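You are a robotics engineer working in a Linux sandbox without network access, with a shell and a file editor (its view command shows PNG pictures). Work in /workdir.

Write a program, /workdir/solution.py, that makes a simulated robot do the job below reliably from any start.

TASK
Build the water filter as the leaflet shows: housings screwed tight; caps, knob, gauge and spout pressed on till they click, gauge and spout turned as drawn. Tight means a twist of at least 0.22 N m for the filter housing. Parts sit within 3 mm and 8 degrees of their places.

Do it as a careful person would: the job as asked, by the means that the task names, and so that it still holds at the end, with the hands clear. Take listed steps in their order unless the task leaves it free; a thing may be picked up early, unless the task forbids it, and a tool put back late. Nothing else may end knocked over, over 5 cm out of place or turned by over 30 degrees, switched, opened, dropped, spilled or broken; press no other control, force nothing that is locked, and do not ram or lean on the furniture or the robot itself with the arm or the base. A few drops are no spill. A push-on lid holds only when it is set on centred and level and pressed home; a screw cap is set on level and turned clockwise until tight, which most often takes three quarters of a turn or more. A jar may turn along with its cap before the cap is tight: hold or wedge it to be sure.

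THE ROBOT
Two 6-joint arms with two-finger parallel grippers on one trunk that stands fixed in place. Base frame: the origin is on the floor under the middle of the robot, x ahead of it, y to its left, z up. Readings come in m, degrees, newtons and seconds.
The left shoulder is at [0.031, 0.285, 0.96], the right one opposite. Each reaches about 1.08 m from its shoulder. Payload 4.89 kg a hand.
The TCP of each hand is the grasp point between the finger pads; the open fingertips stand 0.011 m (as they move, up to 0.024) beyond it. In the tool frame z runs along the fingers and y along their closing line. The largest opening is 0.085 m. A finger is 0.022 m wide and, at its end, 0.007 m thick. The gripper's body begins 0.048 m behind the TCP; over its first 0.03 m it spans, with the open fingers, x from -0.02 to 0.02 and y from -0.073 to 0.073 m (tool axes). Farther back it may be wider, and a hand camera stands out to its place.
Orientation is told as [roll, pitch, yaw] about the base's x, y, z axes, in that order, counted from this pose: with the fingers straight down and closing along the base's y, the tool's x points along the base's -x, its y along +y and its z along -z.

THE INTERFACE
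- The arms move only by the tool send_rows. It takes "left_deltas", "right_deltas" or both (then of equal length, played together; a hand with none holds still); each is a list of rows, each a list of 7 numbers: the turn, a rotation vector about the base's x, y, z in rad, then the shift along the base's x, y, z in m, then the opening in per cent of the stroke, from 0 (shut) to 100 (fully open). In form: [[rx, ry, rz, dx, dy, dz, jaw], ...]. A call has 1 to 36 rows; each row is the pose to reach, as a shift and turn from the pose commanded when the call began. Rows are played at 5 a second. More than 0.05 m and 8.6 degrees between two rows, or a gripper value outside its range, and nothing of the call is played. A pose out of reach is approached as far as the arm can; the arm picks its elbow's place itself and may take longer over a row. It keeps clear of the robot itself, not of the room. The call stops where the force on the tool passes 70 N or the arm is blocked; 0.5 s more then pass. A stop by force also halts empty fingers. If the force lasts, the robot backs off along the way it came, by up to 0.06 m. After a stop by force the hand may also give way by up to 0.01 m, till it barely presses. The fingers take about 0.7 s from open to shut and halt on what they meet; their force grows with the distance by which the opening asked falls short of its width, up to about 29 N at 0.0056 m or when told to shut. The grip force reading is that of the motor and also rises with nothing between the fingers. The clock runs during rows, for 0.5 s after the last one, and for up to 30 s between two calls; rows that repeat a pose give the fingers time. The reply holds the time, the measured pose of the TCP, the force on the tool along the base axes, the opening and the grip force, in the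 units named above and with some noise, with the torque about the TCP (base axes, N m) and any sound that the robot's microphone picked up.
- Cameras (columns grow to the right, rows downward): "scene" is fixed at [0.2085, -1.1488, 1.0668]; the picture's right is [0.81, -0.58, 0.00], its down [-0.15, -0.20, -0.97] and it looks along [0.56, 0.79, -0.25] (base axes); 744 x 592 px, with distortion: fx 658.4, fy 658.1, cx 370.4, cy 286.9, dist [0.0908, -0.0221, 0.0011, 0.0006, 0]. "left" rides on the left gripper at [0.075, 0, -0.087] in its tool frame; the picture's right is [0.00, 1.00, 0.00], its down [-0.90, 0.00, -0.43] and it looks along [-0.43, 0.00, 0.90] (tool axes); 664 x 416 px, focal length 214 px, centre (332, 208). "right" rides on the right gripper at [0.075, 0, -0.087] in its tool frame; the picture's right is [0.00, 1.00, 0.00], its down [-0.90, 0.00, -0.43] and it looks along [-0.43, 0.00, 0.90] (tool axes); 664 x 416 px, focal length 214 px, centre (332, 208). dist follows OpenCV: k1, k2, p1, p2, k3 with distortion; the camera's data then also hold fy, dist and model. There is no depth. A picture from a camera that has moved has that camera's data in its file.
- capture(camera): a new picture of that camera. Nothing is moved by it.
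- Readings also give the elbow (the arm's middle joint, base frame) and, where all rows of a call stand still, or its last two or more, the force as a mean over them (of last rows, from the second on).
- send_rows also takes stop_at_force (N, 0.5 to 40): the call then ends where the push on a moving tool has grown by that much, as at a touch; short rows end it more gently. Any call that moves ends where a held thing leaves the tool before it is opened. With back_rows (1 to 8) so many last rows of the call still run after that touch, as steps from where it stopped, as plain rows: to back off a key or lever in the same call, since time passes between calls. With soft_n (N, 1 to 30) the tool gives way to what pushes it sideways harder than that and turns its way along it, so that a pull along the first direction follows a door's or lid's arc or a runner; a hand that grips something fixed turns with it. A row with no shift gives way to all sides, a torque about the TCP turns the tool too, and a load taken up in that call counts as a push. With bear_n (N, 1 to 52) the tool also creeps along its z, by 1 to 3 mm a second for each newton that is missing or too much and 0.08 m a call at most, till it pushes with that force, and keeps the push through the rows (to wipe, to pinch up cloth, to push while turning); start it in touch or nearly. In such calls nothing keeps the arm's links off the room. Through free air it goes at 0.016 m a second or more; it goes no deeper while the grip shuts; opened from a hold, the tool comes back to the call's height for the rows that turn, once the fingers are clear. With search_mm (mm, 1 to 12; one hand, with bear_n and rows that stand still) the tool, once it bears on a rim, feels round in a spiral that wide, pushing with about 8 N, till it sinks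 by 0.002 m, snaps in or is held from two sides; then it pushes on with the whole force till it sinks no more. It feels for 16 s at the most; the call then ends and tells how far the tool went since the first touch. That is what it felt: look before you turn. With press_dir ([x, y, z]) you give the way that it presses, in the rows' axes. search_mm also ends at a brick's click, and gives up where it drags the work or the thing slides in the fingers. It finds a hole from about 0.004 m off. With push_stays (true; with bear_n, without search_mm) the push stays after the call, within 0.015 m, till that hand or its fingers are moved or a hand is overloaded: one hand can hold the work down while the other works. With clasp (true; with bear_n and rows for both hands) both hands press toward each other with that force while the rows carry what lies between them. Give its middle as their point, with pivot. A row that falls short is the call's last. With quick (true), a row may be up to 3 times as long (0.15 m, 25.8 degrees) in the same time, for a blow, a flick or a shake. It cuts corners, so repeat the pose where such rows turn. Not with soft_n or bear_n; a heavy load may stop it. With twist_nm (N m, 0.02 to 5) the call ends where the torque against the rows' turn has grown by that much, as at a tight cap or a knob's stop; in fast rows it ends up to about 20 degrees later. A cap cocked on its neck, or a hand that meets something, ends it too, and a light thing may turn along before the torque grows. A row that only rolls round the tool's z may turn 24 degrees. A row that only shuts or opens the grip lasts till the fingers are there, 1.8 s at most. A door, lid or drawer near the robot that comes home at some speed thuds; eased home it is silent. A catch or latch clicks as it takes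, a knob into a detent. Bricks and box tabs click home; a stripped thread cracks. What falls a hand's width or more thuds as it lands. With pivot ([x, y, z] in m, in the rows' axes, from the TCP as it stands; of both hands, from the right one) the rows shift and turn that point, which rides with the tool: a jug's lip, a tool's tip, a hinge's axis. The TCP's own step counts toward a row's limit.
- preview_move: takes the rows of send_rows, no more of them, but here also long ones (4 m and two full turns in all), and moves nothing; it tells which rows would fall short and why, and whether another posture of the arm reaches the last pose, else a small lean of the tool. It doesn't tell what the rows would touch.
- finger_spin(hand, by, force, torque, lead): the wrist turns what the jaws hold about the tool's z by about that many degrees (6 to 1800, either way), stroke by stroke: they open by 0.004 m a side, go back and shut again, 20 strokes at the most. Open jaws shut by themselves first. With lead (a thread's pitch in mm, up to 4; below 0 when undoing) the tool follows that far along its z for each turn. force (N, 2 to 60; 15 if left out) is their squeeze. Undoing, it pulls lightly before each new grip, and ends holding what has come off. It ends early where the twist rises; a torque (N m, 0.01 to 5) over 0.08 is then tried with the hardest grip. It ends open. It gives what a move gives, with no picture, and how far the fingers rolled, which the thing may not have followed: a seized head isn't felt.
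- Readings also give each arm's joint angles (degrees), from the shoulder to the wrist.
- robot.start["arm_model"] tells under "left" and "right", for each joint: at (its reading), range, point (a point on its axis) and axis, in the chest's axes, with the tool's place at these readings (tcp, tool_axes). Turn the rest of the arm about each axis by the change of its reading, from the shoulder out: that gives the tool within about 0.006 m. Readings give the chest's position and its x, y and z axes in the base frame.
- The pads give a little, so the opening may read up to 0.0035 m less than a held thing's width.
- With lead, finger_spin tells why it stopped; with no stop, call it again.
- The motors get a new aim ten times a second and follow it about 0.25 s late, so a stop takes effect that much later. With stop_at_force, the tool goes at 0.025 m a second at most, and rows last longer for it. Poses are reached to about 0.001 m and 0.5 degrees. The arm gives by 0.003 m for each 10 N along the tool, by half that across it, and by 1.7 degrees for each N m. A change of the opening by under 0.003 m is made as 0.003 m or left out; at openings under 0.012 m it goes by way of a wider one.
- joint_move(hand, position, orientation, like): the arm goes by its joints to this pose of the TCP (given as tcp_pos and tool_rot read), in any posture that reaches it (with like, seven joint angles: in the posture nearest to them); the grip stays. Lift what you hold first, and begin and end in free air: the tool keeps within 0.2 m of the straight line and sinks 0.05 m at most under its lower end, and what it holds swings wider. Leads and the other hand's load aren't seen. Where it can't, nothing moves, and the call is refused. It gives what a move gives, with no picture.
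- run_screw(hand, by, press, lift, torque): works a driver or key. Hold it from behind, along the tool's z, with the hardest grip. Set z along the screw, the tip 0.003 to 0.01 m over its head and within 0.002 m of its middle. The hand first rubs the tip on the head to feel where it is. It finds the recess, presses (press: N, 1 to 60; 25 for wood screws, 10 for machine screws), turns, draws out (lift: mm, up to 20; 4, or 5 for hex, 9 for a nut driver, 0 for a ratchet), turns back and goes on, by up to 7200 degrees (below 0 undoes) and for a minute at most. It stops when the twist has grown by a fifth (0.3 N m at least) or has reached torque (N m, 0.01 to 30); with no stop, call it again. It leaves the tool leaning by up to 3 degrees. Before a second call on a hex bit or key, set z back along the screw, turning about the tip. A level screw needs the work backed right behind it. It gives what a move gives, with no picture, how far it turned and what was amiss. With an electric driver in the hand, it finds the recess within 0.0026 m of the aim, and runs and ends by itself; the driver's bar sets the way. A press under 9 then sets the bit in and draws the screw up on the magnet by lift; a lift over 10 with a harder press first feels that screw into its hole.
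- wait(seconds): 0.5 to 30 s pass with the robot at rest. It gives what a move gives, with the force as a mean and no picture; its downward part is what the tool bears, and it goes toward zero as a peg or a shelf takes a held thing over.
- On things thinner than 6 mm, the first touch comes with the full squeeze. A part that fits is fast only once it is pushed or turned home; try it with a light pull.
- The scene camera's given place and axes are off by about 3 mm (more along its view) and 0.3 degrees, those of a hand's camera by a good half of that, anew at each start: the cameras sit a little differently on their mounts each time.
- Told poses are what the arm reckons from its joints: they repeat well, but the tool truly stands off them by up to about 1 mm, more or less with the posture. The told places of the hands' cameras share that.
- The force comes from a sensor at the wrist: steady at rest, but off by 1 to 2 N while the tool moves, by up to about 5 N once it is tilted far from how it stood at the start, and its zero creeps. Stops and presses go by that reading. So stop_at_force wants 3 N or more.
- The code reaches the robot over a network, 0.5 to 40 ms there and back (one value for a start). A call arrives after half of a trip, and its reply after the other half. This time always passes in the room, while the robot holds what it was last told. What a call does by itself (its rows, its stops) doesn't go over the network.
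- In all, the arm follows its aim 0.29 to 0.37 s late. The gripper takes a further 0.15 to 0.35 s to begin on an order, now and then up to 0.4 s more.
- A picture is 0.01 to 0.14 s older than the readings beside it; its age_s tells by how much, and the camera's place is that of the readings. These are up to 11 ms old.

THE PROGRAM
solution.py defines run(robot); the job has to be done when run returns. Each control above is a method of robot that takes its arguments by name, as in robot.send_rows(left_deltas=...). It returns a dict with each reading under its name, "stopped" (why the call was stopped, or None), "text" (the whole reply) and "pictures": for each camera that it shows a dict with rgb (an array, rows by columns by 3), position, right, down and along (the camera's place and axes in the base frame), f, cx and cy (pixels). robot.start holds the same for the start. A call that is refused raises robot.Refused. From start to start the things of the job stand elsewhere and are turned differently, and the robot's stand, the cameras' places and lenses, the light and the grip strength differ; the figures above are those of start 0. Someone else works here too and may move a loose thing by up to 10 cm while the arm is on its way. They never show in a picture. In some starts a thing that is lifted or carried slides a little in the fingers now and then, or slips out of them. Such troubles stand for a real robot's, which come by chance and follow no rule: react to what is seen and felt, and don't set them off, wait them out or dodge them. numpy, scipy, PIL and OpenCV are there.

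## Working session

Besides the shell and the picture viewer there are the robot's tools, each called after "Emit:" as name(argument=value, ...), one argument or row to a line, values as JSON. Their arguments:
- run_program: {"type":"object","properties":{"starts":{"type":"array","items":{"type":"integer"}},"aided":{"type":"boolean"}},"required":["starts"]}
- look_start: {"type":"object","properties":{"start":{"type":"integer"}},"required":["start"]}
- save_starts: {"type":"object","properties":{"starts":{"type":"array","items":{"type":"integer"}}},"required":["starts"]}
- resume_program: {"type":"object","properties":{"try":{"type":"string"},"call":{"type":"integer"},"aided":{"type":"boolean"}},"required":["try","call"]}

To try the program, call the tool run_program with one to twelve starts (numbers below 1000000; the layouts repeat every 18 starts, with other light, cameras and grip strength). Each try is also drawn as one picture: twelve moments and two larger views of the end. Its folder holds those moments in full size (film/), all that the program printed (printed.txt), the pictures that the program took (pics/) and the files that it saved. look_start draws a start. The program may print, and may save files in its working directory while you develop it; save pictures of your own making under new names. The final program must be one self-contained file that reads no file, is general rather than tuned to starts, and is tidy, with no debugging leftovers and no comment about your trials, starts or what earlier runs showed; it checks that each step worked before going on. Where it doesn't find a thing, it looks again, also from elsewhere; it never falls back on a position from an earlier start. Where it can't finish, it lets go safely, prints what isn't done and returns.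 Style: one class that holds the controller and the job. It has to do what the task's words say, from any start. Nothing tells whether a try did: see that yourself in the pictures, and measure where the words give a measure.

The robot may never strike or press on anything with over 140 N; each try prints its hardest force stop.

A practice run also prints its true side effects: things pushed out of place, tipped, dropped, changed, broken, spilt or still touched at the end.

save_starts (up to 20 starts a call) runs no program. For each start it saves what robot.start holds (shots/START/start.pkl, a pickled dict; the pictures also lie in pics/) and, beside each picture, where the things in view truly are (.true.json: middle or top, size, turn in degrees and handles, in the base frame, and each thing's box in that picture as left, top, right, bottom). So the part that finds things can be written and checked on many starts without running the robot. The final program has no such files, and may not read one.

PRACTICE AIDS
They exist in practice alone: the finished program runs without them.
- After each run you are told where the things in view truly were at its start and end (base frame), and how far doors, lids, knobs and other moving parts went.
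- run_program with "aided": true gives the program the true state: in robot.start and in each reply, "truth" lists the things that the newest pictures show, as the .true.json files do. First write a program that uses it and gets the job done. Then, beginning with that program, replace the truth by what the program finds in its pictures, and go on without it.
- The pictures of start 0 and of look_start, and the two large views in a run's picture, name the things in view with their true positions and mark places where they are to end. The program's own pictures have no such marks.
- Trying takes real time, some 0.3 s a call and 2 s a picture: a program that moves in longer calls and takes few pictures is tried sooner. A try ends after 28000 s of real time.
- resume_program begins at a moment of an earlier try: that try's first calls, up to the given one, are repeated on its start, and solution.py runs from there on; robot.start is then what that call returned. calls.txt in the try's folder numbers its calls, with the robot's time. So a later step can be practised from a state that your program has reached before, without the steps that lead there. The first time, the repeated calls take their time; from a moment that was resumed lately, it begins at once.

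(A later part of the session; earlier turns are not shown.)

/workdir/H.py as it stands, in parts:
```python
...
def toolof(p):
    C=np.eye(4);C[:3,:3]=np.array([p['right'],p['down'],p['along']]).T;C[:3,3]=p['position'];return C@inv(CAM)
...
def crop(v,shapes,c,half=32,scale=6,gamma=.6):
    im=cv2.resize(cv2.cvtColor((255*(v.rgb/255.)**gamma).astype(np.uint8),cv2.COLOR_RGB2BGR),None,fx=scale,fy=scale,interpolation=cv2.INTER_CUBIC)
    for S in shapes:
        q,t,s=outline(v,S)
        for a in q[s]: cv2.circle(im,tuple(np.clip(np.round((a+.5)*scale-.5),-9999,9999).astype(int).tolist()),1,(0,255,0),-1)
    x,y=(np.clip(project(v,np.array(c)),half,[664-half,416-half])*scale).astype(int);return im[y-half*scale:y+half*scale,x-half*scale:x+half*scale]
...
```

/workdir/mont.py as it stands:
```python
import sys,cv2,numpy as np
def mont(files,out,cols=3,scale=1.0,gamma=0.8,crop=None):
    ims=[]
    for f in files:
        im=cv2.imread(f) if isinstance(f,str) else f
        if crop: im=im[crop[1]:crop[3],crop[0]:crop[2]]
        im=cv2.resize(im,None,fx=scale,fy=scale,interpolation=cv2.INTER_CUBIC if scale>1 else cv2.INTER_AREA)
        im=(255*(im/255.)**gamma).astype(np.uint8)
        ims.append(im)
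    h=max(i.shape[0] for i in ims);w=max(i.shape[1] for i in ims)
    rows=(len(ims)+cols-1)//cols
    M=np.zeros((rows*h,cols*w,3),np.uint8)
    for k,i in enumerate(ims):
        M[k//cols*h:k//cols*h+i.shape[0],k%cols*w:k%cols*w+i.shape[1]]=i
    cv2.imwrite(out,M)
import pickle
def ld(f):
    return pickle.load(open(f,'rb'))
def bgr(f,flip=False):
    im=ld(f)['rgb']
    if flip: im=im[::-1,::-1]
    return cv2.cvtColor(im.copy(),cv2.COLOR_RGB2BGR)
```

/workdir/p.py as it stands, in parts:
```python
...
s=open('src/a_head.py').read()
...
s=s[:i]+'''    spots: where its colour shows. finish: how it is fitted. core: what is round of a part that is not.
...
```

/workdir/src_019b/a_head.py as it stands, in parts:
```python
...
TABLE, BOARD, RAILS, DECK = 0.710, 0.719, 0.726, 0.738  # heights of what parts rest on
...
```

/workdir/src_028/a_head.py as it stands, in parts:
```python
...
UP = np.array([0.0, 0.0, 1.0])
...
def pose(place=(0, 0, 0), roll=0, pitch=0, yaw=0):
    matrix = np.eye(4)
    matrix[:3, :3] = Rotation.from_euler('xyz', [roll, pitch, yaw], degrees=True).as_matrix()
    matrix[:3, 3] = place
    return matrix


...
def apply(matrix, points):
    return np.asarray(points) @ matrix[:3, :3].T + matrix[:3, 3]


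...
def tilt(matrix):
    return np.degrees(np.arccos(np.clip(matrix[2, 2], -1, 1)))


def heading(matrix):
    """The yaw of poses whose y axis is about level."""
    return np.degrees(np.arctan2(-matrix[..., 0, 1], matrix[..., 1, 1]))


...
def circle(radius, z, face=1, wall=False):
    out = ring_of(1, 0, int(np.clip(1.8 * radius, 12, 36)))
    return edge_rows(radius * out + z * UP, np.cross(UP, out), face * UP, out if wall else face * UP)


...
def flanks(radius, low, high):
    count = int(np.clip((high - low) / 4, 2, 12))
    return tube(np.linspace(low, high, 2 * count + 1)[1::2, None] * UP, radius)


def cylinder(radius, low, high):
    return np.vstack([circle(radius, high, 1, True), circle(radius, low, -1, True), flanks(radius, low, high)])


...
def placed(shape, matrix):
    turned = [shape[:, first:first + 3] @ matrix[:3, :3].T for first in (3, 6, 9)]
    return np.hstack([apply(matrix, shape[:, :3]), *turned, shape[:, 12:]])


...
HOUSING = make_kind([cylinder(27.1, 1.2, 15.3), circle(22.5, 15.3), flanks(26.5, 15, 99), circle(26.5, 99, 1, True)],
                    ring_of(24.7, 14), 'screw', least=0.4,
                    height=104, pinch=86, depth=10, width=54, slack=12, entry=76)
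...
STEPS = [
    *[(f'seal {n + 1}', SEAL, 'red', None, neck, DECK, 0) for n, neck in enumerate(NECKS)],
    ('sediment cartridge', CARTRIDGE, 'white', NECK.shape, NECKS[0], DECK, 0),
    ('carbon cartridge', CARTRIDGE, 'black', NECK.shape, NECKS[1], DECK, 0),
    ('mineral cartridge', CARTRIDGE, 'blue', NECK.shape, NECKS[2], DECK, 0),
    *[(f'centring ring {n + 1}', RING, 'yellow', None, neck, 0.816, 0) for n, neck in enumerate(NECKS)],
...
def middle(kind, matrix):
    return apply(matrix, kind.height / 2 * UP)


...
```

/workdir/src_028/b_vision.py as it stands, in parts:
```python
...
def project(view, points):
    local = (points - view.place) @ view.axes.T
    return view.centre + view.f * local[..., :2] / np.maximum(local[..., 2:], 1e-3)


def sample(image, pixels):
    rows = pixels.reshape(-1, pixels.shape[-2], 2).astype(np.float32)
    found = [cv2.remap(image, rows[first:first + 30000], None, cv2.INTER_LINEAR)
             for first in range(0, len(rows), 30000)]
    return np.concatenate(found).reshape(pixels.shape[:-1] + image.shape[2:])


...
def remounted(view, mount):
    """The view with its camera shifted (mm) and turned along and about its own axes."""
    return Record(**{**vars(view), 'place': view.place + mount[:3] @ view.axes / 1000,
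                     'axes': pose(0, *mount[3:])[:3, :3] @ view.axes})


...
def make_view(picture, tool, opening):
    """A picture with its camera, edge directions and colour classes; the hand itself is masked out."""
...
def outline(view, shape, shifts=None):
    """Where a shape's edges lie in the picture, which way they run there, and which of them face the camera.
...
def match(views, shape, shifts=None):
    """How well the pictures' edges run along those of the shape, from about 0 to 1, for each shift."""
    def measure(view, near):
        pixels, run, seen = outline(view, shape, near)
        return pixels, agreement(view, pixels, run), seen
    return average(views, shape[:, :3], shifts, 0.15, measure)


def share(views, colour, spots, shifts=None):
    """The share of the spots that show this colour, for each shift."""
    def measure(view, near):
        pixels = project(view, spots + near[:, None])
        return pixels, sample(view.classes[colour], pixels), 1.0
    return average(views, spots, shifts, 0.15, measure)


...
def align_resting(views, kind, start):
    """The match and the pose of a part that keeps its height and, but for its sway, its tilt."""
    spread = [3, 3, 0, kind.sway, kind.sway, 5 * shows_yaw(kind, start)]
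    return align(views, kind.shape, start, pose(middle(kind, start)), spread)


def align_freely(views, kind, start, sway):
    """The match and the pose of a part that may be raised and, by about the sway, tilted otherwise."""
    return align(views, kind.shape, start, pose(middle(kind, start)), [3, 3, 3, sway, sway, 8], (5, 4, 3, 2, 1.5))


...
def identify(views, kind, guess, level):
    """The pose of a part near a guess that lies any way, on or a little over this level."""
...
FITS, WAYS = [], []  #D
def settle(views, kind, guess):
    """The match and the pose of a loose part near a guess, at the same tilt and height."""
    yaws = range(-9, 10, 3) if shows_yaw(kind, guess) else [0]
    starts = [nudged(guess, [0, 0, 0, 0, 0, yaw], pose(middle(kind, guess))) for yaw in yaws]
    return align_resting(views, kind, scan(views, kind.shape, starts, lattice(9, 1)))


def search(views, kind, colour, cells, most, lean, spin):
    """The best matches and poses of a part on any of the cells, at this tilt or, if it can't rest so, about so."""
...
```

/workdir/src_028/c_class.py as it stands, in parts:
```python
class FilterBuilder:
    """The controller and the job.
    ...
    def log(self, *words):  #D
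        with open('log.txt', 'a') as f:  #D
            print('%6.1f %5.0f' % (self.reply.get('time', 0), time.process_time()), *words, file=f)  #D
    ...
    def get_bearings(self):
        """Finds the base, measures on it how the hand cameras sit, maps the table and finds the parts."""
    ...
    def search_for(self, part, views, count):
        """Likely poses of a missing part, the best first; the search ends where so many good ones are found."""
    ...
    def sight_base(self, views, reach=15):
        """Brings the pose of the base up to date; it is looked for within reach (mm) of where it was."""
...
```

View /workdir/m.png

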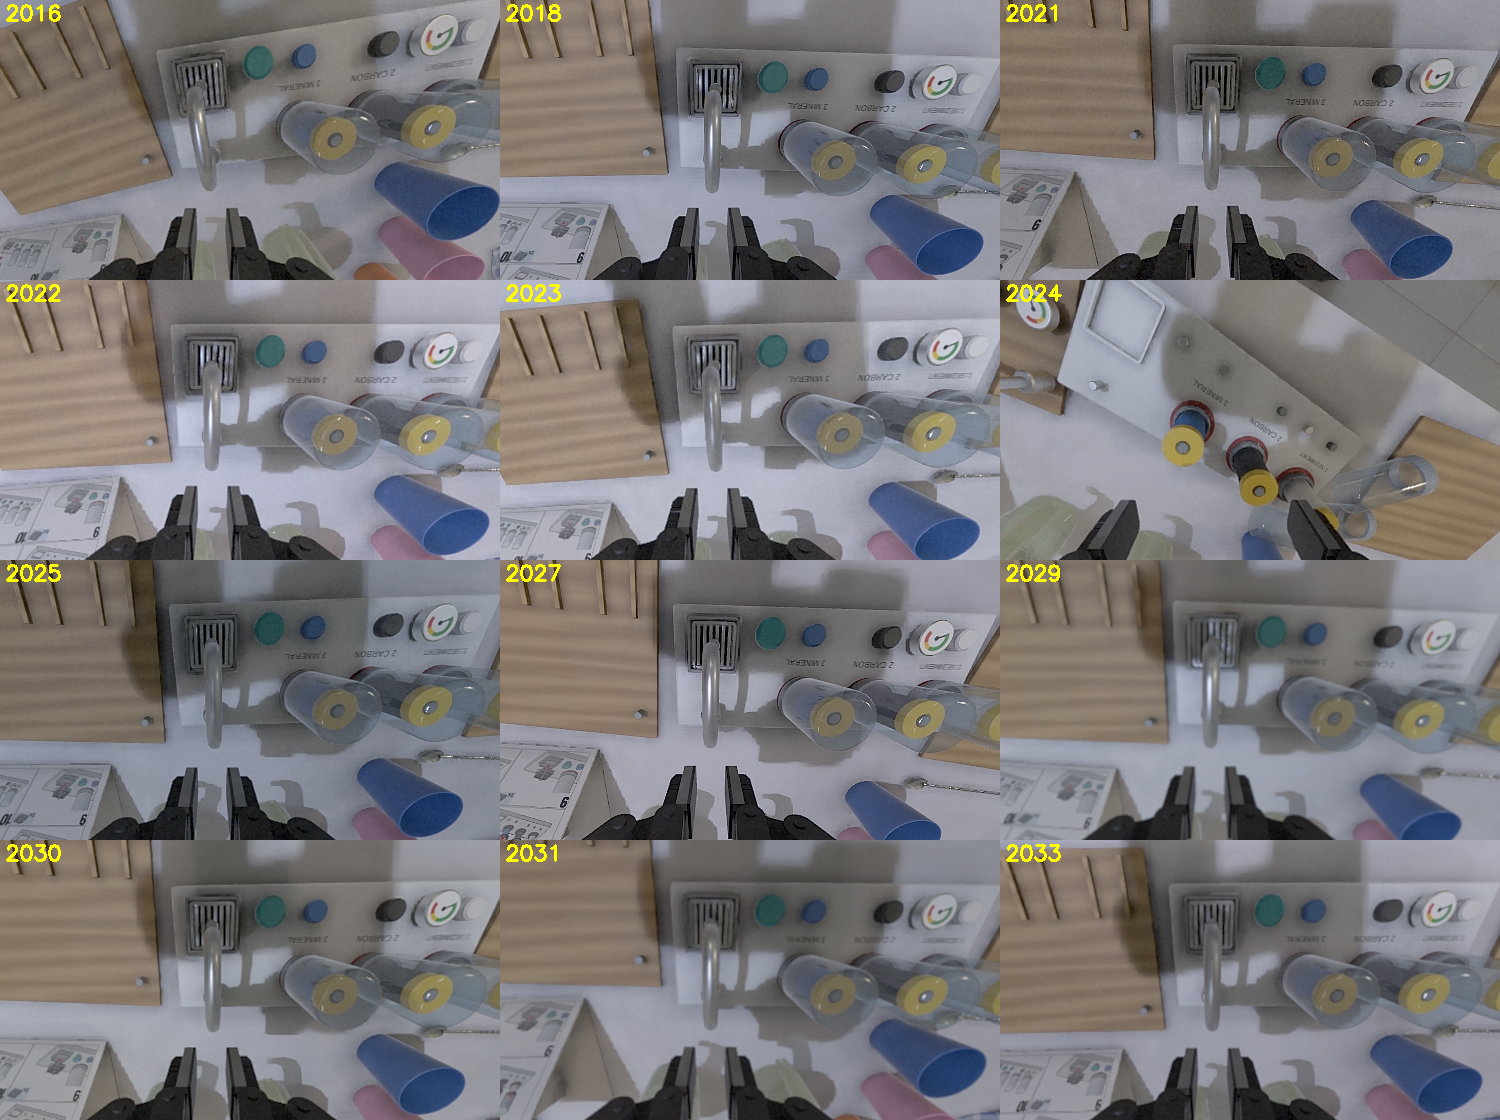

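```bash
cd /workdir && cat > rp.py <<'EOF'
from H import *
class Rep:
    """state of a run without logs, rebuilt from its pictures"""
    def __init__(s,r):
        r='/workdir/runs/'+r;s.ts=[float(l.split()[1]) for l in open(r+'/calls.txt') if 'capture' in l]
        s.fs=sorted((x for x in glob.glob(r+'/pics/*.png') if '/000_' not in x),key=lambda x:int(x.split('/')[-1].split('_')[0]));s.k=0
        B=s.B=FilterBuilder(Record(start={}));B.log=lambda *a:None;B.truth=None;B.note=lambda *a:None
        B.travel=lambda *a:None;B.use=lambda h:setattr(B,'hand',h)
        def look(): s.k+=1;return s.view(s.k-1)
        B.look=look;os.chdir('/workdir/tmpd')
        f=r+'/state.pkl'
        if not os.path.exists(f):
            B.get_bearings();pickle.dump(({n:getattr(B,n) for n in('base','back','homes','rails','mounts','tops','ground')},[p.pose for p in B.parts]),open(f,'wb'))
        d,P=ld(f);vars(B).update(d)
        for p,T in zip(B.parts,P): p.pose=p.home=T
        B.log=lambda *a:print(*a)
    def view(s,k):
        f=s.fs[k];p=json.load(open(f[:-3]+'json'));p['rgb']=cv2.imread(f)[...,::-1].copy();h='left' if 'left' in f.split('/')[-1] else 'right'
        v=make_view(p,toolof(p),.085);v.hand=h;return remounted(v,s.B.mounts.get(h,np.zeros(6)))
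    def at(s,*ts): return [s.view(int(np.argmin(abs(np.array(s.ts)-t)))) for t in ts]
    def done(s,n):
        for p in s.B.parts[:n]: p.state,p.pose='done',s.B.base@p.seat
EOF
cat > t39.py <<'EOF'
from rp import *
R=Rep('028_start2024');B=R.B;R.done(9)
print([round(t) for t in R.ts if t>430][:60])
B.sight_base(R.at(440,444),105);print(B.base[:3,3],heading(B.base),B.back)
p=B.parts[9];print([q.pose[:3,3] for q in B.parts[9:12]])
p.pose=None;p.left_at=np.array([.72,.27,.9]);p.radius=.425
for ts in ((451,455,464),(477,481,485)):
    V=R.at(*ts);t=time.time();F=B.search_for(p,V,3);print(time.time()-t)
    ims=[]
    for f in F[:3]:
        g=identify(V,HOUSING,f,TABLE);print(middle(HOUSING,g),round(tilt(g)),round(heading(g)),settle(V,HOUSING,g)[0],share(V,'grey',apply(g,HOUSING.spots)),[(round(float(s),2),round(tilt(p))) for s,p in sorted(FITS,key=lambda e:-e[0])[:5]])
        ims.append(np.hstack([crop(v,[placed(HOUSING.shape,g)],middle(HOUSING,g),80,3) for v in V]))
cv2.imwrite('/workdir/m.png',np.vstack(ims))
EOF
python3 t39.py
```

```text
[440, 444, 451, 455, 464, 477, 481, 485, 511, 515, 524, 532, 536, 545, 553, 558, 567, 579, 584, 588, 592, 594, 596, 598, 603, 605, 608, 610, 612, 650, 655, 664, 672, 676, 685, 698, 702, 706, 709, 711, 713, 714, 720, 722, 725, 727, 729, 762, 767, 776, 784, 788, 797, 810, 815, 819, 825, 827, 830, 832]
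      base edges 903 0.06
      base scanned 0.62 [  3.3 -16. ]
[ 0.69 -0.12  0.71] -97.43794745908427 0.8157159330003343
[array([0.73, 0.36, 0.72]), array([0.74, 0.27, 0.72]), array([0.75, 0.19, 0.72])]
   search housing 1 [(0.34, 81, [678.0, 106.0, 754.0]), (0.31, 99, [624.0, 175.0, 740.0]), (0.28, 72, [753.0, 94.0, 752.0]), (0.22, 90, [805.0, 45.0, 737.0])]
25.62185788154602
[0.68 0.11 0.75] 82 -52 0.4680589238929383 [0.95] [(0.36, 82), (0.34, 79), (0.3, 87), (0.28, 89), (0.28, 98)]
[0.63 0.18 0.74] 97 126 0.4446735754966384 [0.95] [(0.32, 97), (0.29, 91), (0.27, 90), (0.27, 96), (0.27, 90)]
[0.75 0.1  0.75] 69 -81 0.37629976457980063 [0.95] [(0.31, 69), (0.31, 72), (0.26, 108), (0.23, 63), (0.22, 72)]
   search housing 1 [(0.35, 81, [678.0, 106.0, 754.0]), (0.31, 99, [624.0, 175.0, 740.0]), (0.28, 72, [753.0, 94.0, 752.0]), (0.23, 90, [805.0, 45.0, 737.0])]
24.488254070281982
[0.68 0.11 0.75] 82 -52 0.45639242489232495 [0.95] [(0.35, 82), (0.34, 82), (0.29, 79), (0.28, 89), (0.27, 98)]
[0.63 0.18 0.74] 98 126 0.42615369743967985 [0.95] [(0.3, 98), (0.3, 98), (0.27, 91), (0.27, 90), (0.25, 90)]
[0.75 0.09 0.75] 72 -81 0.40417883650780334 [0.95] [(0.32, 72), (0.27, 75), (0.23, 108), (0.22, 65), (0.21, 52)]
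```

View /workdir/m.png

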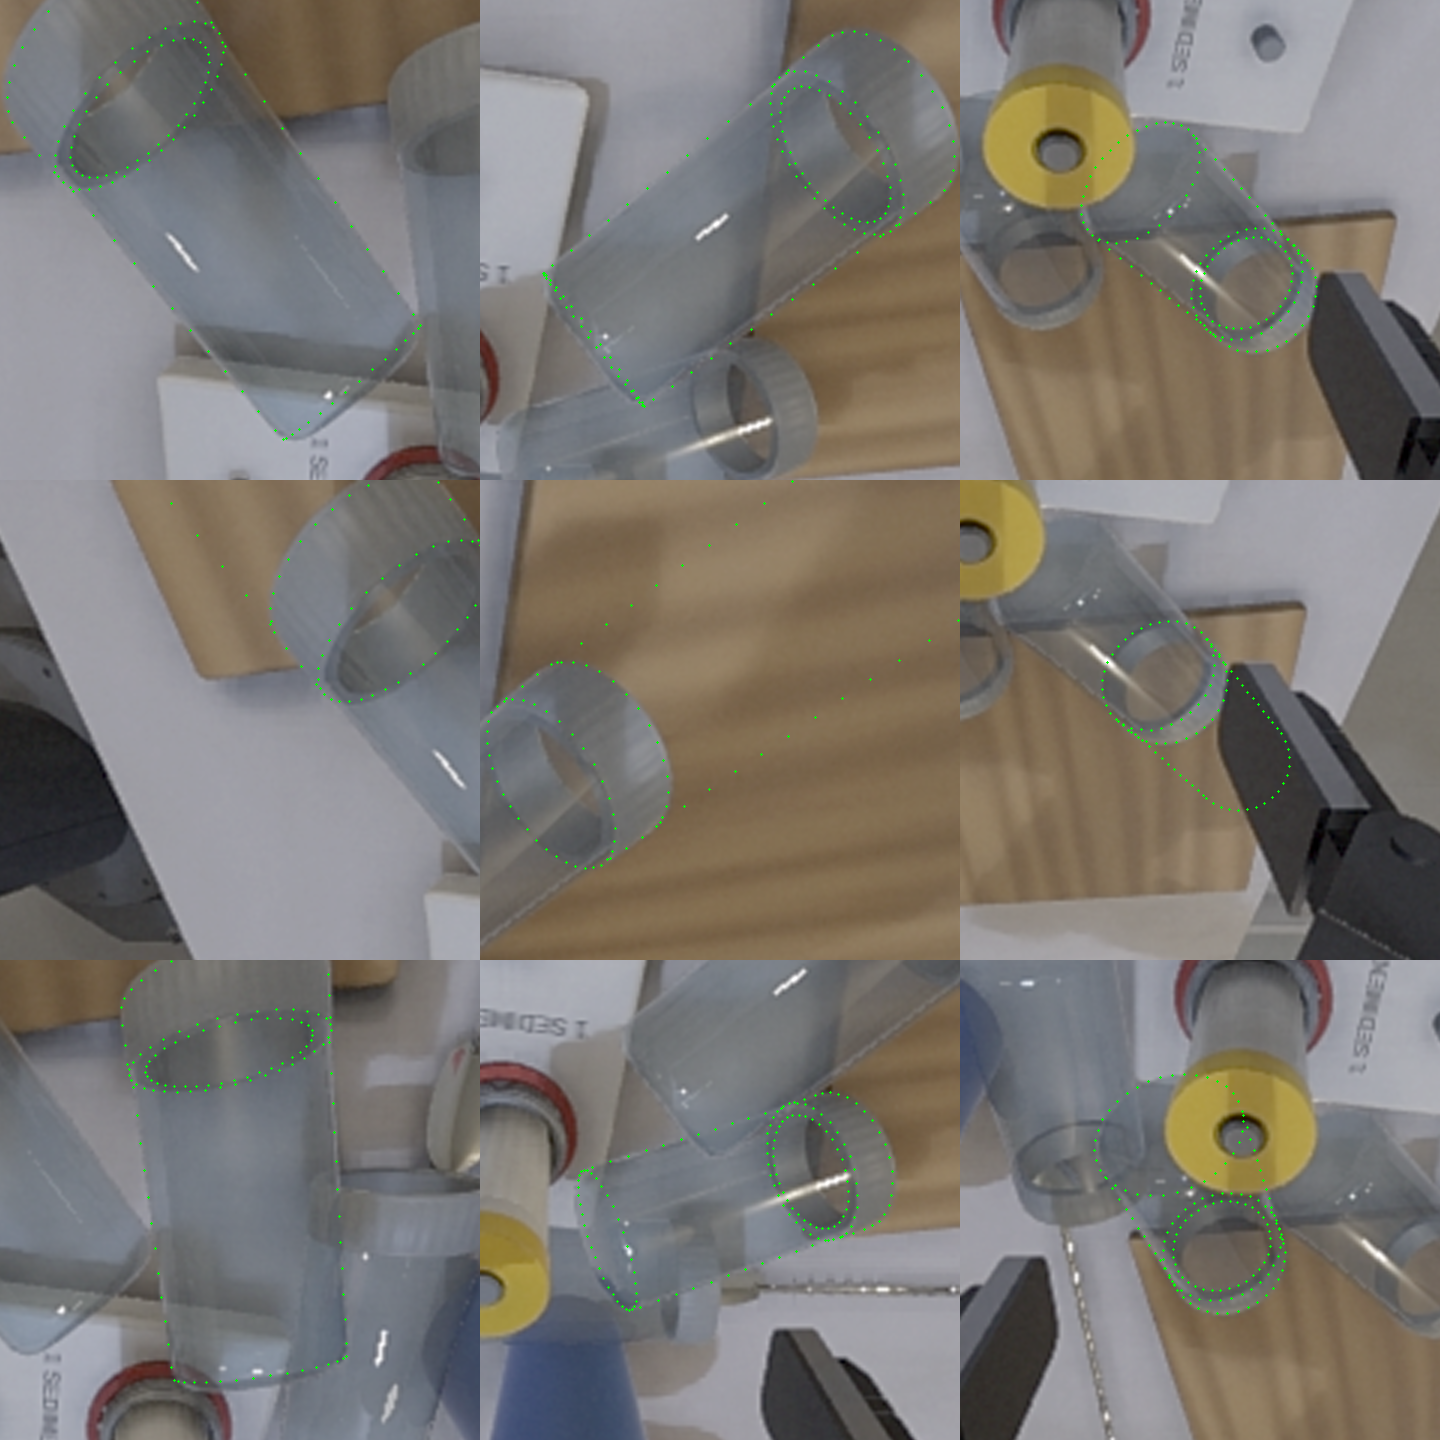

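```bash
cd /workdir && cat > t40.py <<'EOF'
from H import *
import re
names={p[0]:p for p in STEPS}
rows=[]
for f in sorted(glob.glob('runs/0[12]*/log.txt')):
    r=f.split('/')[1]
    if not glob.glob('runs/%s/k_*'%r): continue
    L=open(f).read().split('\n');cur=None
    for i,l in enumerate(L):
        if '== ' in l: cur=l.split('== ')[1].strip()
        if 'make room:' in l: cur=l.split('room: ')[1].strip()
        if 'identified' in l:
            s=[x for x in L[i+1:i+4] if 'sight3' in x]
            if not s: continue
            m=re.search(r'sight3 (\S+) \[(.*?)\] tilt (\S+) yaw (\S+)(.*)',s[0]);sc,c,tl,yw,rest=m.groups();kind=names[cur][1]
            if kind is HOUSING or all(abs(float(tl)-lean)>8 for lean,_ in kind.rests):
                nxt=[x for x in L[i+1:i+40] if 'SETBACK' in x or ' width ' in x or 'identified' in x]
                print(r[:3],r[9:],l.split()[0],cur,sc,'tilt',tl,' '.join(rest.split()),'|',' '.join(nxt[0].split()[2:7]) if nxt else '')
EOF
python3 t40.py | cut -c1-150
```

```text
020 6 391.8 drip grid 0.26 tilt 123.5  | identified [(0.5, 0), (0.5, 0),
021 8 88.9 white cap 0.15 tilt 43.8  | identified [(0.51, 0), (0.48, 2),
021 8 594.9 knob 0.11 tilt 72.2  | 
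022 14 173.1 black cap 0.55 tilt 26.5 err [-0.2 0.9 0.1] yaw 111 tilt 25 | width 0.0215 [-1. 0.5 1.1]
022 15 2283.0 spout 0.17 tilt 152.5  | identified [(0.17, 90), (0.16, 90),
022 16 213.7 blue cap 0.33 tilt 48.5  | identified [(0.69, 180), (0.67, 177),
023 0 210.0 carbon cartridge 0.25 tilt 35.4  | identified [(0.7, 0), (0.67, 0),
023 1 433.4 housing 2 0.59 tilt 90.0 err [-0.1 -1. 0.1] yaw -173 tilt 90 | width 0.0535 [ 0.2 1.4
023 1 487.7 housing 2 0.79 tilt 0.0 err [ 0.3 -1.2 0. ] yaw -97 tilt 0 | width 0.0535 [ 0.1 -0.3
023 1 737.5 housing 3 0.35 tilt 160.3  | identified [(0.24, 131), (0.21, 135),
023 1 972.0 housing 3 0.27 tilt 131.5  | 
023 10 132.9 seal 1 0.83 tilt 157.5 err [-0. 1.6 -0.1] yaw 12 tilt 23 | identified [(0.19, 80), (0.19, 54),
023 10 154.2 gauge 0.28 tilt 79.5  | identified [(0.54, 0), (0.49, 4),
023 10 284.9 seal 1 0.84 tilt 157.2 err [-0.1 1.8 -0. ] yaw 12 tilt 23 | SETBACK there is no way
023 10 316.8 seal 1 0.84 tilt 157.4 err [0. 1.7 0.1] yaw 12 tilt 23 | SETBACK there is no way
023 10 349.0 seal 1 0.84 tilt 157.3 err [ 0. 1.6 -0.3] yaw 12 tilt 23 | SETBACK there is no way
023 10 381.2 seal 1 0.83 tilt 157.2 err [ 0. 1.6 -0.3] yaw 12 tilt 23 | SETBACK there is no way
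023 10 671.0 carbon cartridge 0.36 tilt 146.0  | identified [(0.61, 90), (0.61, 90),
023 12 165.9 carbon cartridge 0.27 tilt 143.3 err [ 22.7 -16.9 19.9] yaw 145 tilt 90 | identified [(0.5, 90), (0.5, 90),
023 14 443.2 housing 1 0.22 tilt 132.0  | width 0.0536 [-0.2 -0.9 0.1]
023 14 811.0 housing 2 0.50 tilt 180.0 err [-0. -1.1 -1. ] yaw -62 tilt 178 | SETBACK there is no way
023 14 842.7 housing 2 0.50 tilt 180.0 err [-0.4 -1.4 -1. ] yaw -62 tilt 178 | SETBACK there is no way
023 14 874.3 housing 2 0.51 tilt 180.0 err [-0.1 -1.4 -1. ] yaw -62 tilt 178 | SETBACK there is no way
023 14 906.0 housing 2 0.50 tilt 180.0 err [ 0.2 -1.4 -1. ] yaw -62 tilt 178 | SETBACK there is no way
023 14 937.7 housing 2 0.51 tilt 180.0 err [-0.3 -1.3 -1. ] yaw -62 tilt 178 | SETBACK there is no way
023 2 163.0 seal 2 0.82 tilt 165.8 err [0.3 0.6 0.1] yaw -25 tilt 15 | width 0.0331 [0.1 0.3 0.7]
023 2 216.7 seal 2 0.84 tilt 166.1 err [ 0.5 0.6 -0.4] yaw -25 tilt 15 | SETBACK there is no way
023 2 248.4 seal 2 0.84 tilt 165.7 err [0.5 0.7 0. ] yaw -25 tilt 15 | SETBACK there is no way
023 2 280.4 seal 2 0.83 tilt 165.8 err [ 0.6 0.6 -0.2] yaw -25 tilt 15 | SETBACK there is no way
023 2 312.4 seal 2 0.84 tilt 166.0 err [ 0.7 0.5 -0.1] yaw -25 tilt 15 | SETBACK there is no way
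023 2 381.1 seal 3 0.83 tilt 172.1 err [0.4 0.4 0.3] yaw -3 tilt 8 | width 0.0216 [ 0.3 -0.7
023 2 427.2 seal 3 0.83 tilt 172.2 err [0.5 0.6 0.3] yaw -3 tilt 8 | identified [(0.66, 0), (0.63, 2),
023 2 492.5 seal 3 0.83 tilt 172.4 err [0.5 0.5 0.2] yaw -3 tilt 8 | identified [(0.65, 0), (0.62, 0),
023 2 553.6 seal 3 0.82 tilt 172.2 err [0.2 0.5 0.1] yaw -3 tilt 8 | identified [(0.67, 0), (0.64, 3),
023 2 618.4 seal 3 0.82 tilt 172.0 err [0.5 0.7 0.3] yaw -3 tilt 8 | identified [(0.68, 0), (0.65, 2),
023 3 283.7 housing 1 0.32 tilt 90.0 err [ 0.4 -0.5 -0.9] yaw 5 tilt 91 | identified [(0.24, 91), (0.23, 91),
023 3 520.1 housing 1 0.34 tilt 90.0 err [-0. 0.7 -0.9] yaw 5 tilt 91 | identified [(0.22, 131), (0.21, 137),
023 3 616.8 housing 1 0.21 tilt 130.7  | identified [(0.2, 130), (0.19, 130),
023 3 718.7 housing 1 0.20 tilt 130.1  | width 0.054 [-0.2 0.7 0.7]
023 4 123.5 sediment cartridge 0.26 tilt 145.6  | width 0.0326 [ 0.3 -1.
023 5 131.1 seal 1 0.83 tilt 164.1 err [ 0.1 -0.3 -0.3] yaw -9 tilt 17 | width 0.0336 [-0.3 0.1 0.6]
023 5 183.6 seal 1 0.83 tilt 163.8 err [ 0.2 -0.4 -0.2] yaw -9 tilt 17 | width 0.0301 [-0.4 0.7 -0.2]
023 5 232.9 seal 1 0.83 tilt 163.7 err [ 0.4 -0.3 -0.1] yaw -9 tilt 17 | identified [(0.55, 0), (0.52, 1),
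023 5 301.9 seal 1 0.83 tilt 163.2 err [ 0.1 -0.2 0.1] yaw -9 tilt 17 | identified [(0.57, 0), (0.54, 0),
023 5 372.6 seal 1 0.84 tilt 164.0 err [ 0.3 -0.2 -0.1] yaw -9 tilt 17 | identified [(0.53, 0), (0.5, 1),
023 5 472.9 seal 2 0.76 tilt 162.8 err [ 0.2 -0.1 -0.5] yaw -25 tilt 19 | identified [(0.52, 0), (0.49, 2),
023 5 539.4 seal 2 0.77 tilt 162.5 err [ 0.5 -0.2 -0.5] yaw -25 tilt 19 | identified [(0.52, 0), (0.49, 3),
023 5 605.7 seal 2 0.76 tilt 161.9 err [ 0.4 -0.1 -0.4] yaw -25 tilt 19 | identified [(0.52, 0), (0.48, 1),
023 5 672.1 seal 2 0.78 tilt 162.4 err [ 0.2 -0. -0.6] yaw -25 tilt 19 | identified [(0.53, 0), (0.5, 2),
023 5 744.0 seal 2 0.78 tilt 162.7 err [ 0.2 -0.1 -0.8] yaw -25 tilt 19 | identified [(0.52, 0), (0.48, 1),
023 6 131.5 seal 1 0.82 tilt 180.0 err [-0.4 -1.3 0.5] yaw 1 tilt 0 | width 0.0335 [-0.3 -0.7 0.2]
023 6 187.1 seal 1 0.81 tilt 180.0 err [-0.4 -1.4 0.5] yaw 1 tilt 0 | width 0.0068 [ 0. -0.2
023 6 245.0 seal 1 0.81 tilt 180.0 err [-0.3 -1.4 0.5] yaw 1 tilt 0 | width 0.0295 [-0.7 -0.2 1.2]
023 6 336.6 seal 1 0.81 tilt 180.0 err [-1.1 -1.5 0.5] yaw 1 tilt 0 | identified [(0.55, 0), (0.52, 2),
023 6 517.2 seal 2 0.79 tilt 162.5 err [-1. -1.8 0.2] yaw -63 tilt 19 | width 0.0068 [-0.4 -0.4 -0.1]
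023 6 578.3 seal 2 0.36 tilt 135.9 err [-15.6 0.7 20.6] yaw -104 tilt 148 | identified [(0.62, 164), (0.6, 16),
023 6 646.9 seal 2 0.79 tilt 163.7 err [-0.2 -1.3 0.5] yaw -36 tilt 17 | identified [(0.57, 30), (0.56, 150),
023 6 676.6 seal 3 0.79 tilt 30.4 err [-0.7 -2. 0. ] yaw -104 tilt 148 | width 0.0068 [-1.3 0.1 2.6]
023 6 721.5 seal 2 0.81 tilt 164.2 err [-0.5 -1.4 -0.3] yaw -34 tilt 17 | width 0.0217 [-0.4 0.5 1.2]
023 6 779.2 seal 2 0.81 tilt 164.3 err [-0.4 -1.3 -0.2] yaw -34 tilt 17 | identified [(0.69, 179), (0.68, 0),
023 6 801.6 seal 3 0.87 tilt 180.0 err [-0.5 -1.8 0.5] yaw -180 tilt 180 | width 0.0115 [0.1 0.3 0.5]
023 6 848.8 seal 2 0.82 tilt 164.2 err [-0.5 -1.3 0.1] yaw -34 tilt 17 | identified [(0.68, 179), (0.67, 0),
023 6 871.9 seal 3 0.87 tilt 180.0 err [-0.4 -1.4 0.5] yaw -180 tilt 180 | identified [(0.48, 0), (0.47, 0),
023 6 939.2 seal 2 0.82 tilt 164.3 err [-0.4 -1.4 -0.1] yaw -34 tilt 17 | identified [(0.68, 180), (0.68, 0),
023 6 961.0 seal 3 0.87 tilt 180.0 err [-0.5 -1.8 0.5] yaw -180 tilt 180 | identified [(0.51, 0), (0.51, 0),
023 8 149.2 housing 3 0.35 tilt 18.2  | identified [(0.48, 0), (0.34, 180),
023 8 190.1 housing 3 0.56 tilt 0.0  | width 0.0528 [ 0.3 -0.1
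023 8 258.4 housing 3 0.58 tilt 0.0  | width 0.0533 [ 0.1 -0.1
023 8 325.9 housing 3 0.60 tilt 0.0  | width 0.0541 [0.4 0.2 0.8]
023 8 392.6 housing 3 0.59 tilt 0.0  | width 0.0533 [0.3 0.3 0.7]
023 8 462.3 housing 3 0.59 tilt 0.0  | width 0.0541 [-0.3 0.2 2.8]
023 8 547.4 carbon cartridge 0.30 tilt 31.7  | identified [(0.62, 90), (0.62, 90),
023 8 893.6 centring ring 1 0.80 tilt 174.9 err [-0.8 -2.3 5.6] yaw -158 tilt 0 | SETBACK there is no way
023 8 935.3 centring ring 1 0.74 tilt 179.7 err [-0.1 -1.4 6.5] yaw -158 tilt 0 | SETBACK there is no way
023 8 978.5 centring ring 1 0.75 tilt 179.1 err [-0.2 -1.5 6.4] yaw -158 tilt 0 | SETBACK there is no way
023 8 1020.9 centring ring 1 0.75 tilt 179.4 err [-0. -1.5 6.3] yaw -158 tilt 0 | SETBACK there is no way
023 9 580.6 housing 1 0.24 tilt 100.6  | width 0.0537 [-1. 0.9 0.5]
023 9 808.7 housing 2 0.44 tilt 90.0 err [-1.3 2.1 1.1] yaw -162 tilt 89 | width 0.0531 [ 2.4 3.
023 9 863.1 housing 2 0.65 tilt 0.0 err [-1.3 1.2 -0. ] yaw -33 tilt 0 | width 0.054 [-1.1 1. 0.1]
024 1011 159.1 seal 2 0.78 tilt 9.9  | width 0.0068 [ 0. -1.2
024 1016 666.2 housing 3 0.22 tilt 90.0  | identified [(0.62, 0), (0.44, 180),
024 1016 706.8 housing 3 0.76 tilt 0.0  | width 0.0541 [-0.7 0. -0.5]
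024 1018 670.7 housing 3 0.44 tilt 17.9  | width 0.0 [ 0.2 0.2
024 1018 712.6 housing 3 0.44 tilt 16.7  | width 0.0484 [-0.1 0. -0.6]
024 1018 754.1 housing 3 0.73 tilt 0.0  | width 0.0536 [-0.1 -0.3 -0.3]
024 1020 1017.0 drip tray 0.35 tilt 78.2  | identified [(0.64, 0), (0.64, 0),
024 1022 162.1 seal 2 0.88 tilt 27.6  | width 0.0064 [0.2 0.1 0.6]
024 1022 221.1 seal 2 0.86 tilt 27.1  | SETBACK there is no way
024 1022 251.5 seal 2 0.88 tilt 26.7  | SETBACK there is no way
024 1022 281.6 seal 2 0.89 tilt 27.0  | SETBACK there is no way
024 1022 311.6 seal 2 0.87 tilt 24.9  | SETBACK there is no way
024 1022 341.6 seal 2 0.88 tilt 27.2  | SETBACK there is no way
024 1022 371.7 seal 2 0.88 tilt 26.9  | SETBACK there is no way
024 1022 402.0 seal 2 0.88 tilt 26.8  | SETBACK there is no way
024 1022 432.1 seal 2 0.88 tilt 25.9  | SETBACK there is no way
024 1022 462.3 seal 2 0.88 tilt 26.9  | SETBACK there is no way
024 1022 492.7 seal 2 0.88 tilt 27.1  | SETBACK there is no way
024 1022 522.7 seal 2 0.88 tilt 27.1  | SETBACK there is no way
024 1022 553.1 seal 2 0.88 tilt 27.0  | SETBACK there is no way
024 1024 382.0 housing 1 0.74 tilt 0.0  | width 0.0537 [-0.1 0.4 -0.2]
024 1024 566.7 housing 2 0.74 tilt 0.0  | width 0.0541 [0.5 1.9 2.8]
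024 1025 1110.5 drip grid 0.35 tilt 102.8  | identified [(0.42, 11), (0.41, 11),
024 1025 1236.7 drip grid 0.54 tilt 11.4  | width 0.0119 [0.5 0.2 0.4]
025 17 229.6 drip grid 0.65 tilt 11.3 err [ 0.4 -0. 0.7] yaw -12 tilt 11 | width 0.0121 [-0.1 0. 1.1]
026 1010 170.8 seal 1 0.84 tilt 13.3 err [0.6 1.2 0.6] yaw -53 tilt 14 | width 0.0065 [-0.9 0.8 2.4]
026 1010 257.0 seal 1 0.84 tilt 12.9 err [0.4 1.2 0.8] yaw -53 tilt 13 | width 0.0 [1. 0.1 2.7]
026 1016 157.0 seal 1 0.86 tilt 20.7 err [-0.3 -0.3 0.2] yaw -81 tilt 22 | width 0.0071 [-0.4 -2.6 2.
026 20 172.2 seal 1 0.88 tilt 19.1 err [ 0.3 -0.2 0.3] yaw 126 tilt 19 | width 0.0 [0.4 1.5 3.
026 20 214.9 seal 1 0.90 tilt 16.1 err [-0.2 -0.9 -0.2] yaw 125 tilt 16 | width 0.0 [1. 2.4 4.2]
026 20 260.2 seal 1 0.91 tilt 14.2 err [ 0.4 0. -0.1] yaw 125 tilt 14 | SETBACK there is no way
026 20 291.1 seal 1 0.91 tilt 14.3 err [ 0.5 0.1 -0.3] yaw 125 tilt 14 | SETBACK there is no way
026 23 160.0 seal 1 0.85 tilt 19.0 err [-0.8 -1.3 0.1] yaw -101 tilt 20 | width 0.0076 [1.3 2.5 0.
026 38 169.6 seal 1 0.88 tilt 16.9 err [-0.3 0.6 0.3] yaw 123 tilt 18 | SETBACK there is no way
026 38 199.9 seal 1 0.89 tilt 17.0 err [-0.1 0.7 0.7] yaw 123 tilt 18 | SETBACK there is no way
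026 38 230.7 seal 1 0.88 tilt 16.8 err [-0.2 0.5 0.6] yaw 123 tilt 18 | SETBACK there is no way
026 38 261.3 seal 1 0.89 tilt 17.0 err [-0.2 0.7 0.3] yaw 123 tilt 18 | SETBACK there is no way
026 41 213.2 seal 2 0.81 tilt 15.3 err [0.7 0.8 0.5] yaw -94 tilt 15 | width 0.0 [0. 0.3 3.4]
026 41 419.0 seal 3 0.80 tilt 17.7 err [ 0.5 1. -0.6] yaw -94 tilt 18 | width 0.0062 [-1.7 2.1 1.3]
```

```bash
cd /workdir && cat > t41.py <<'EOF'
from rp import *
import re
CASES=[]
def load():
    f='/workdir/hcases.pkl'
    if os.path.exists(f): return ld(f)
    C=[]
    for r,t,ok in [('023_start1',433.4,1),('023_start1',487.7,1),('023_start1',737.5,0),('023_start1',972,0),('023_start14',443.2,0),('023_start14',811,1),('023_start3',283.7,1),('023_start3',520.1,1),('023_start3',616.8,0),('023_start3',718.7,0),('023_start8',149.2,0),('023_start8',190.1,1),('023_start9',580.6,0),('023_start9',808.7,1),('024_start1016',666.2,0),('024_start1018',670.7,0),('024_start1018',712.6,0),('024_start1018',754.1,1),('024_start1024',382,1)]:
        ts=sorted(float(f.split('k_')[-1][:-4]) for f in glob.glob('/workdir/runs/%s/k_*'%r));ts=[x for x in ts if x<t+.05][-3:]
        V=[KV(r,x)[1] for x in ts];l=[l for l in open('/workdir/runs/%s/log.txt'%r) if 'sight3' in l and abs(float(l.split()[0])-t)<.06][0]
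        m=re.search(r'\[(.*?)\] tilt (\S+) yaw (\S+)',l);c=np.array(m.group(1).split(),float)/1000
        best=max((align_resting(V,HOUSING,pose(c)@pose(pitch=float(m.group(2)),yaw=y)@pose(-.052*UP)) for y in range(0,360,10)),key=lambda e:e[0]-20*norm(middle(HOUSING,e[1])-c))
        C.append((r,t,ok,V,best[1]))
    R=Rep('028_start2024');V=R.at(477,481,485)
    for c,tl,y,ok in (([.678,.106,.754],82,-52,1),([.624,.175,.74],98,126,0),([.753,.094,.752],72,-81,1),([.805,.045,.737],90,-90,1)):
        best=max((align_freely(V,HOUSING,pose(c)@pose(pitch=tl,yaw=y+d)@pose(-.052*UP),3) for d in range(-16,17,4)),key=lambda e:e[0]);C.append(('2024',0,ok,V,best[1]))
    pickle.dump(C,open(f,'wb'));return C
def tint(views,T):
    out=[]
    S=placed(flanks(26.5,20,95),T)
    for v in views:
        p,run,seen=outline(v,S);n=p-project(v,S[:,:3]);n/=norm(n,axis=1,keepdims=True)
        a,b=(sample(v.tints,(p+s*n)[None])[0] for s in (-3,3));ok=seen&(sample(v.free,np.stack([p-3*n,p+3*n])).min(0)>0)
        out.append((a-b)[ok])
    d=np.vstack(out);return d
if __name__=='__main__':
  for r,t,ok,V,T in load():
    d=tint(V,T);br=d[:,1]-d[:,0]
    body=np.vstack([flanks(26.5, 15, 99), circle(26.5, 99, 1, True)]);col=np.vstack([cylinder(27.1, 1.2, 15.3), circle(22.5, 15.3)])
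    print(r[4:],t,ok,'tilt %3.0f'%tilt(T),'match %.2f'%match(V,placed(HOUSING.shape,T))[0],'collar %.2f body %.2f'%(match(V,placed(col,T))[0],match(V,placed(body,T))[0]),'n',len(d),'br med %.3f share %.2f'%(np.median(br),np.mean(np.clip(br/.05,-1,1))),'light %.3f'%np.median(d[:,2]))
EOF
python3 t41.py
```

```text
start1 433.4 1 tilt  90 match 0.59 collar 0.55 body 0.67 n 72 br med 0.287 share 0.68 light -0.190
start1 487.7 1 tilt   0 match 0.79 collar 0.84 body 0.72 n 72 br med 0.329 share 1.00 light -0.151
start1 737.5 0 tilt 160 match 0.35 collar 0.40 body 0.26 n 72 br med 0.268 share 0.80 light -0.610
start1 972 0 tilt 132 match 0.27 collar 0.38 body 0.09 n 72 br med -0.003 share -0.10 light 0.012
start14 443.2 0 tilt 132 match 0.22 collar 0.38 body -0.07 n 72 br med 0.004 share 0.13 light -0.014
start14 811 1 tilt 180 match 0.50 collar 0.53 body 0.46 n 72 br med 0.014 share 0.18 light -0.040
start3 283.7 1 tilt  90 match 0.32 collar 0.29 body 0.35 n 72 br med 0.117 share 0.90 light -0.188
start3 520.1 1 tilt  90 match 0.34 collar 0.32 body 0.38 n 71 br med 0.151 share 0.95 light -0.069
start3 616.8 0 tilt 131 match 0.20 collar 0.33 body -0.01 n 72 br med -0.008 share -0.10 light 0.013
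start3 718.7 0 tilt 130 match 0.20 collar 0.34 body -0.04 n 72 br med -0.001 share -0.09 light -0.001
start8 149.2 0 tilt  18 match 0.34 collar 0.49 body 0.11 n 72 br med 0.061 share 0.43 light 0.009
start8 190.1 1 tilt   0 match 0.56 collar 0.57 body 0.55 n 72 br med 0.386 share 0.81 light 0.001
start9 580.6 0 tilt 101 match 0.12 collar 0.19 body 0.04 n 72 br med -0.003 share -0.10 light 0.019
start9 808.7 1 tilt  90 match 0.44 collar 0.40 body 0.51 n 72 br med 0.218 share 0.85 light -0.217
start1016 666.2 0 tilt  90 match 0.21 collar 0.34 body -0.05 n 72 br med -0.009 share -0.27 light -0.005
start1018 670.7 0 tilt  18 match 0.44 collar 0.64 body 0.12 n 72 br med 0.081 share 0.69 light -0.007
start1018 712.6 0 tilt  17 match 0.44 collar 0.66 body 0.10 n 72 br med 0.047 share 0.46 light -0.008
start1018 754.1 1 tilt   0 match 0.73 collar 0.78 body 0.65 n 72 br med 0.335 share 0.99 light -0.089
start1024 382 1 tilt   0 match 0.74 collar 0.78 body 0.67 n 72 br med 0.258 share 0.89 light -0.175
 0 1 tilt  82 match 0.46 collar 0.50 body 0.39 n 72 br med 0.126 share 0.89 light -0.127
 0 0 tilt  98 match 0.43 collar 0.53 body 0.11 n 38 br med 0.010 share 0.26 light 0.016
 0 1 tilt  72 match 0.40 collar 0.49 body 0.25 n 72 br med 0.126 share 0.79 light -0.082
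 0 1 tilt  89 match 0.31 collar 0.33 body 0.27 n 72 br med 0.047 share 0.18 light -0.060
```

```bash
cd /workdir && ls && cmp solution.py final_028.py && wc -l solution.py src/*.py && cat build.py | head -80
```

```text
H.py
R.pkl
ba.pkl
ba.py
build.py
bun.py
devbase.py
devcal.py
dry.py
dry2.py
e1.py
e10.py
e11.py
e12.py
e2.py
e3.py
e4.py
e5.py
e6.py
e7.py
e8.py
e9.py
ed.py
endv.py
final_028.py
geo.py
grid.pkl
hcases.pkl
lib0.py
m.png
mont.py
mounts.pkl
o1.txt
o2.txt
p.py
p1.py
p2.py
parts.py
parts2.py
pics
pv.py
rp.py
runs
sh2.sh
shots
show.sh
solution.py
src
src_018
src_019
src_019b
src_021
src_023
src_024
src_028
start0
t1.py
t10.py
t11.py
t12.py
t13.py
t14.py
t15.py
t16.py
t17.py
t18.py
t19.py
t2.py
t20.py
t21.py
t22.py
t23.py
t24.py
t25.py
t26.py
t27.py
t3.py
t30.py
t31.py
t32.py
t33.py
t34.py
t35.py
t36.py
t37.py
t38.py
t39.py
t4.py
t40.py
t41.py
t5.py
t6.py
t7.py
t8.py
t9.py
tmpd
unused.py
v
vis.py
  1656 solution.py
   332 src/a_head.py
   349 src/b_vision.py
  1096 src/c_class.py
  3433 total
import glob,sys
s=''.join(open(f).read() for f in sorted(glob.glob('/workdir/src/*.py')))
if 'final' in sys.argv: s=''.join(l for l in s.splitlines(True) if not l.rstrip().endswith('#D'))
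for a in sys.argv[1:]:
    if a.startswith('{'): s=s.replace('TEST = {}','TEST = '+a)
compile(s,'solution.py','exec');open('/workdir/solution.py','w').write(s);print(len(s.splitlines()),'lines')
```

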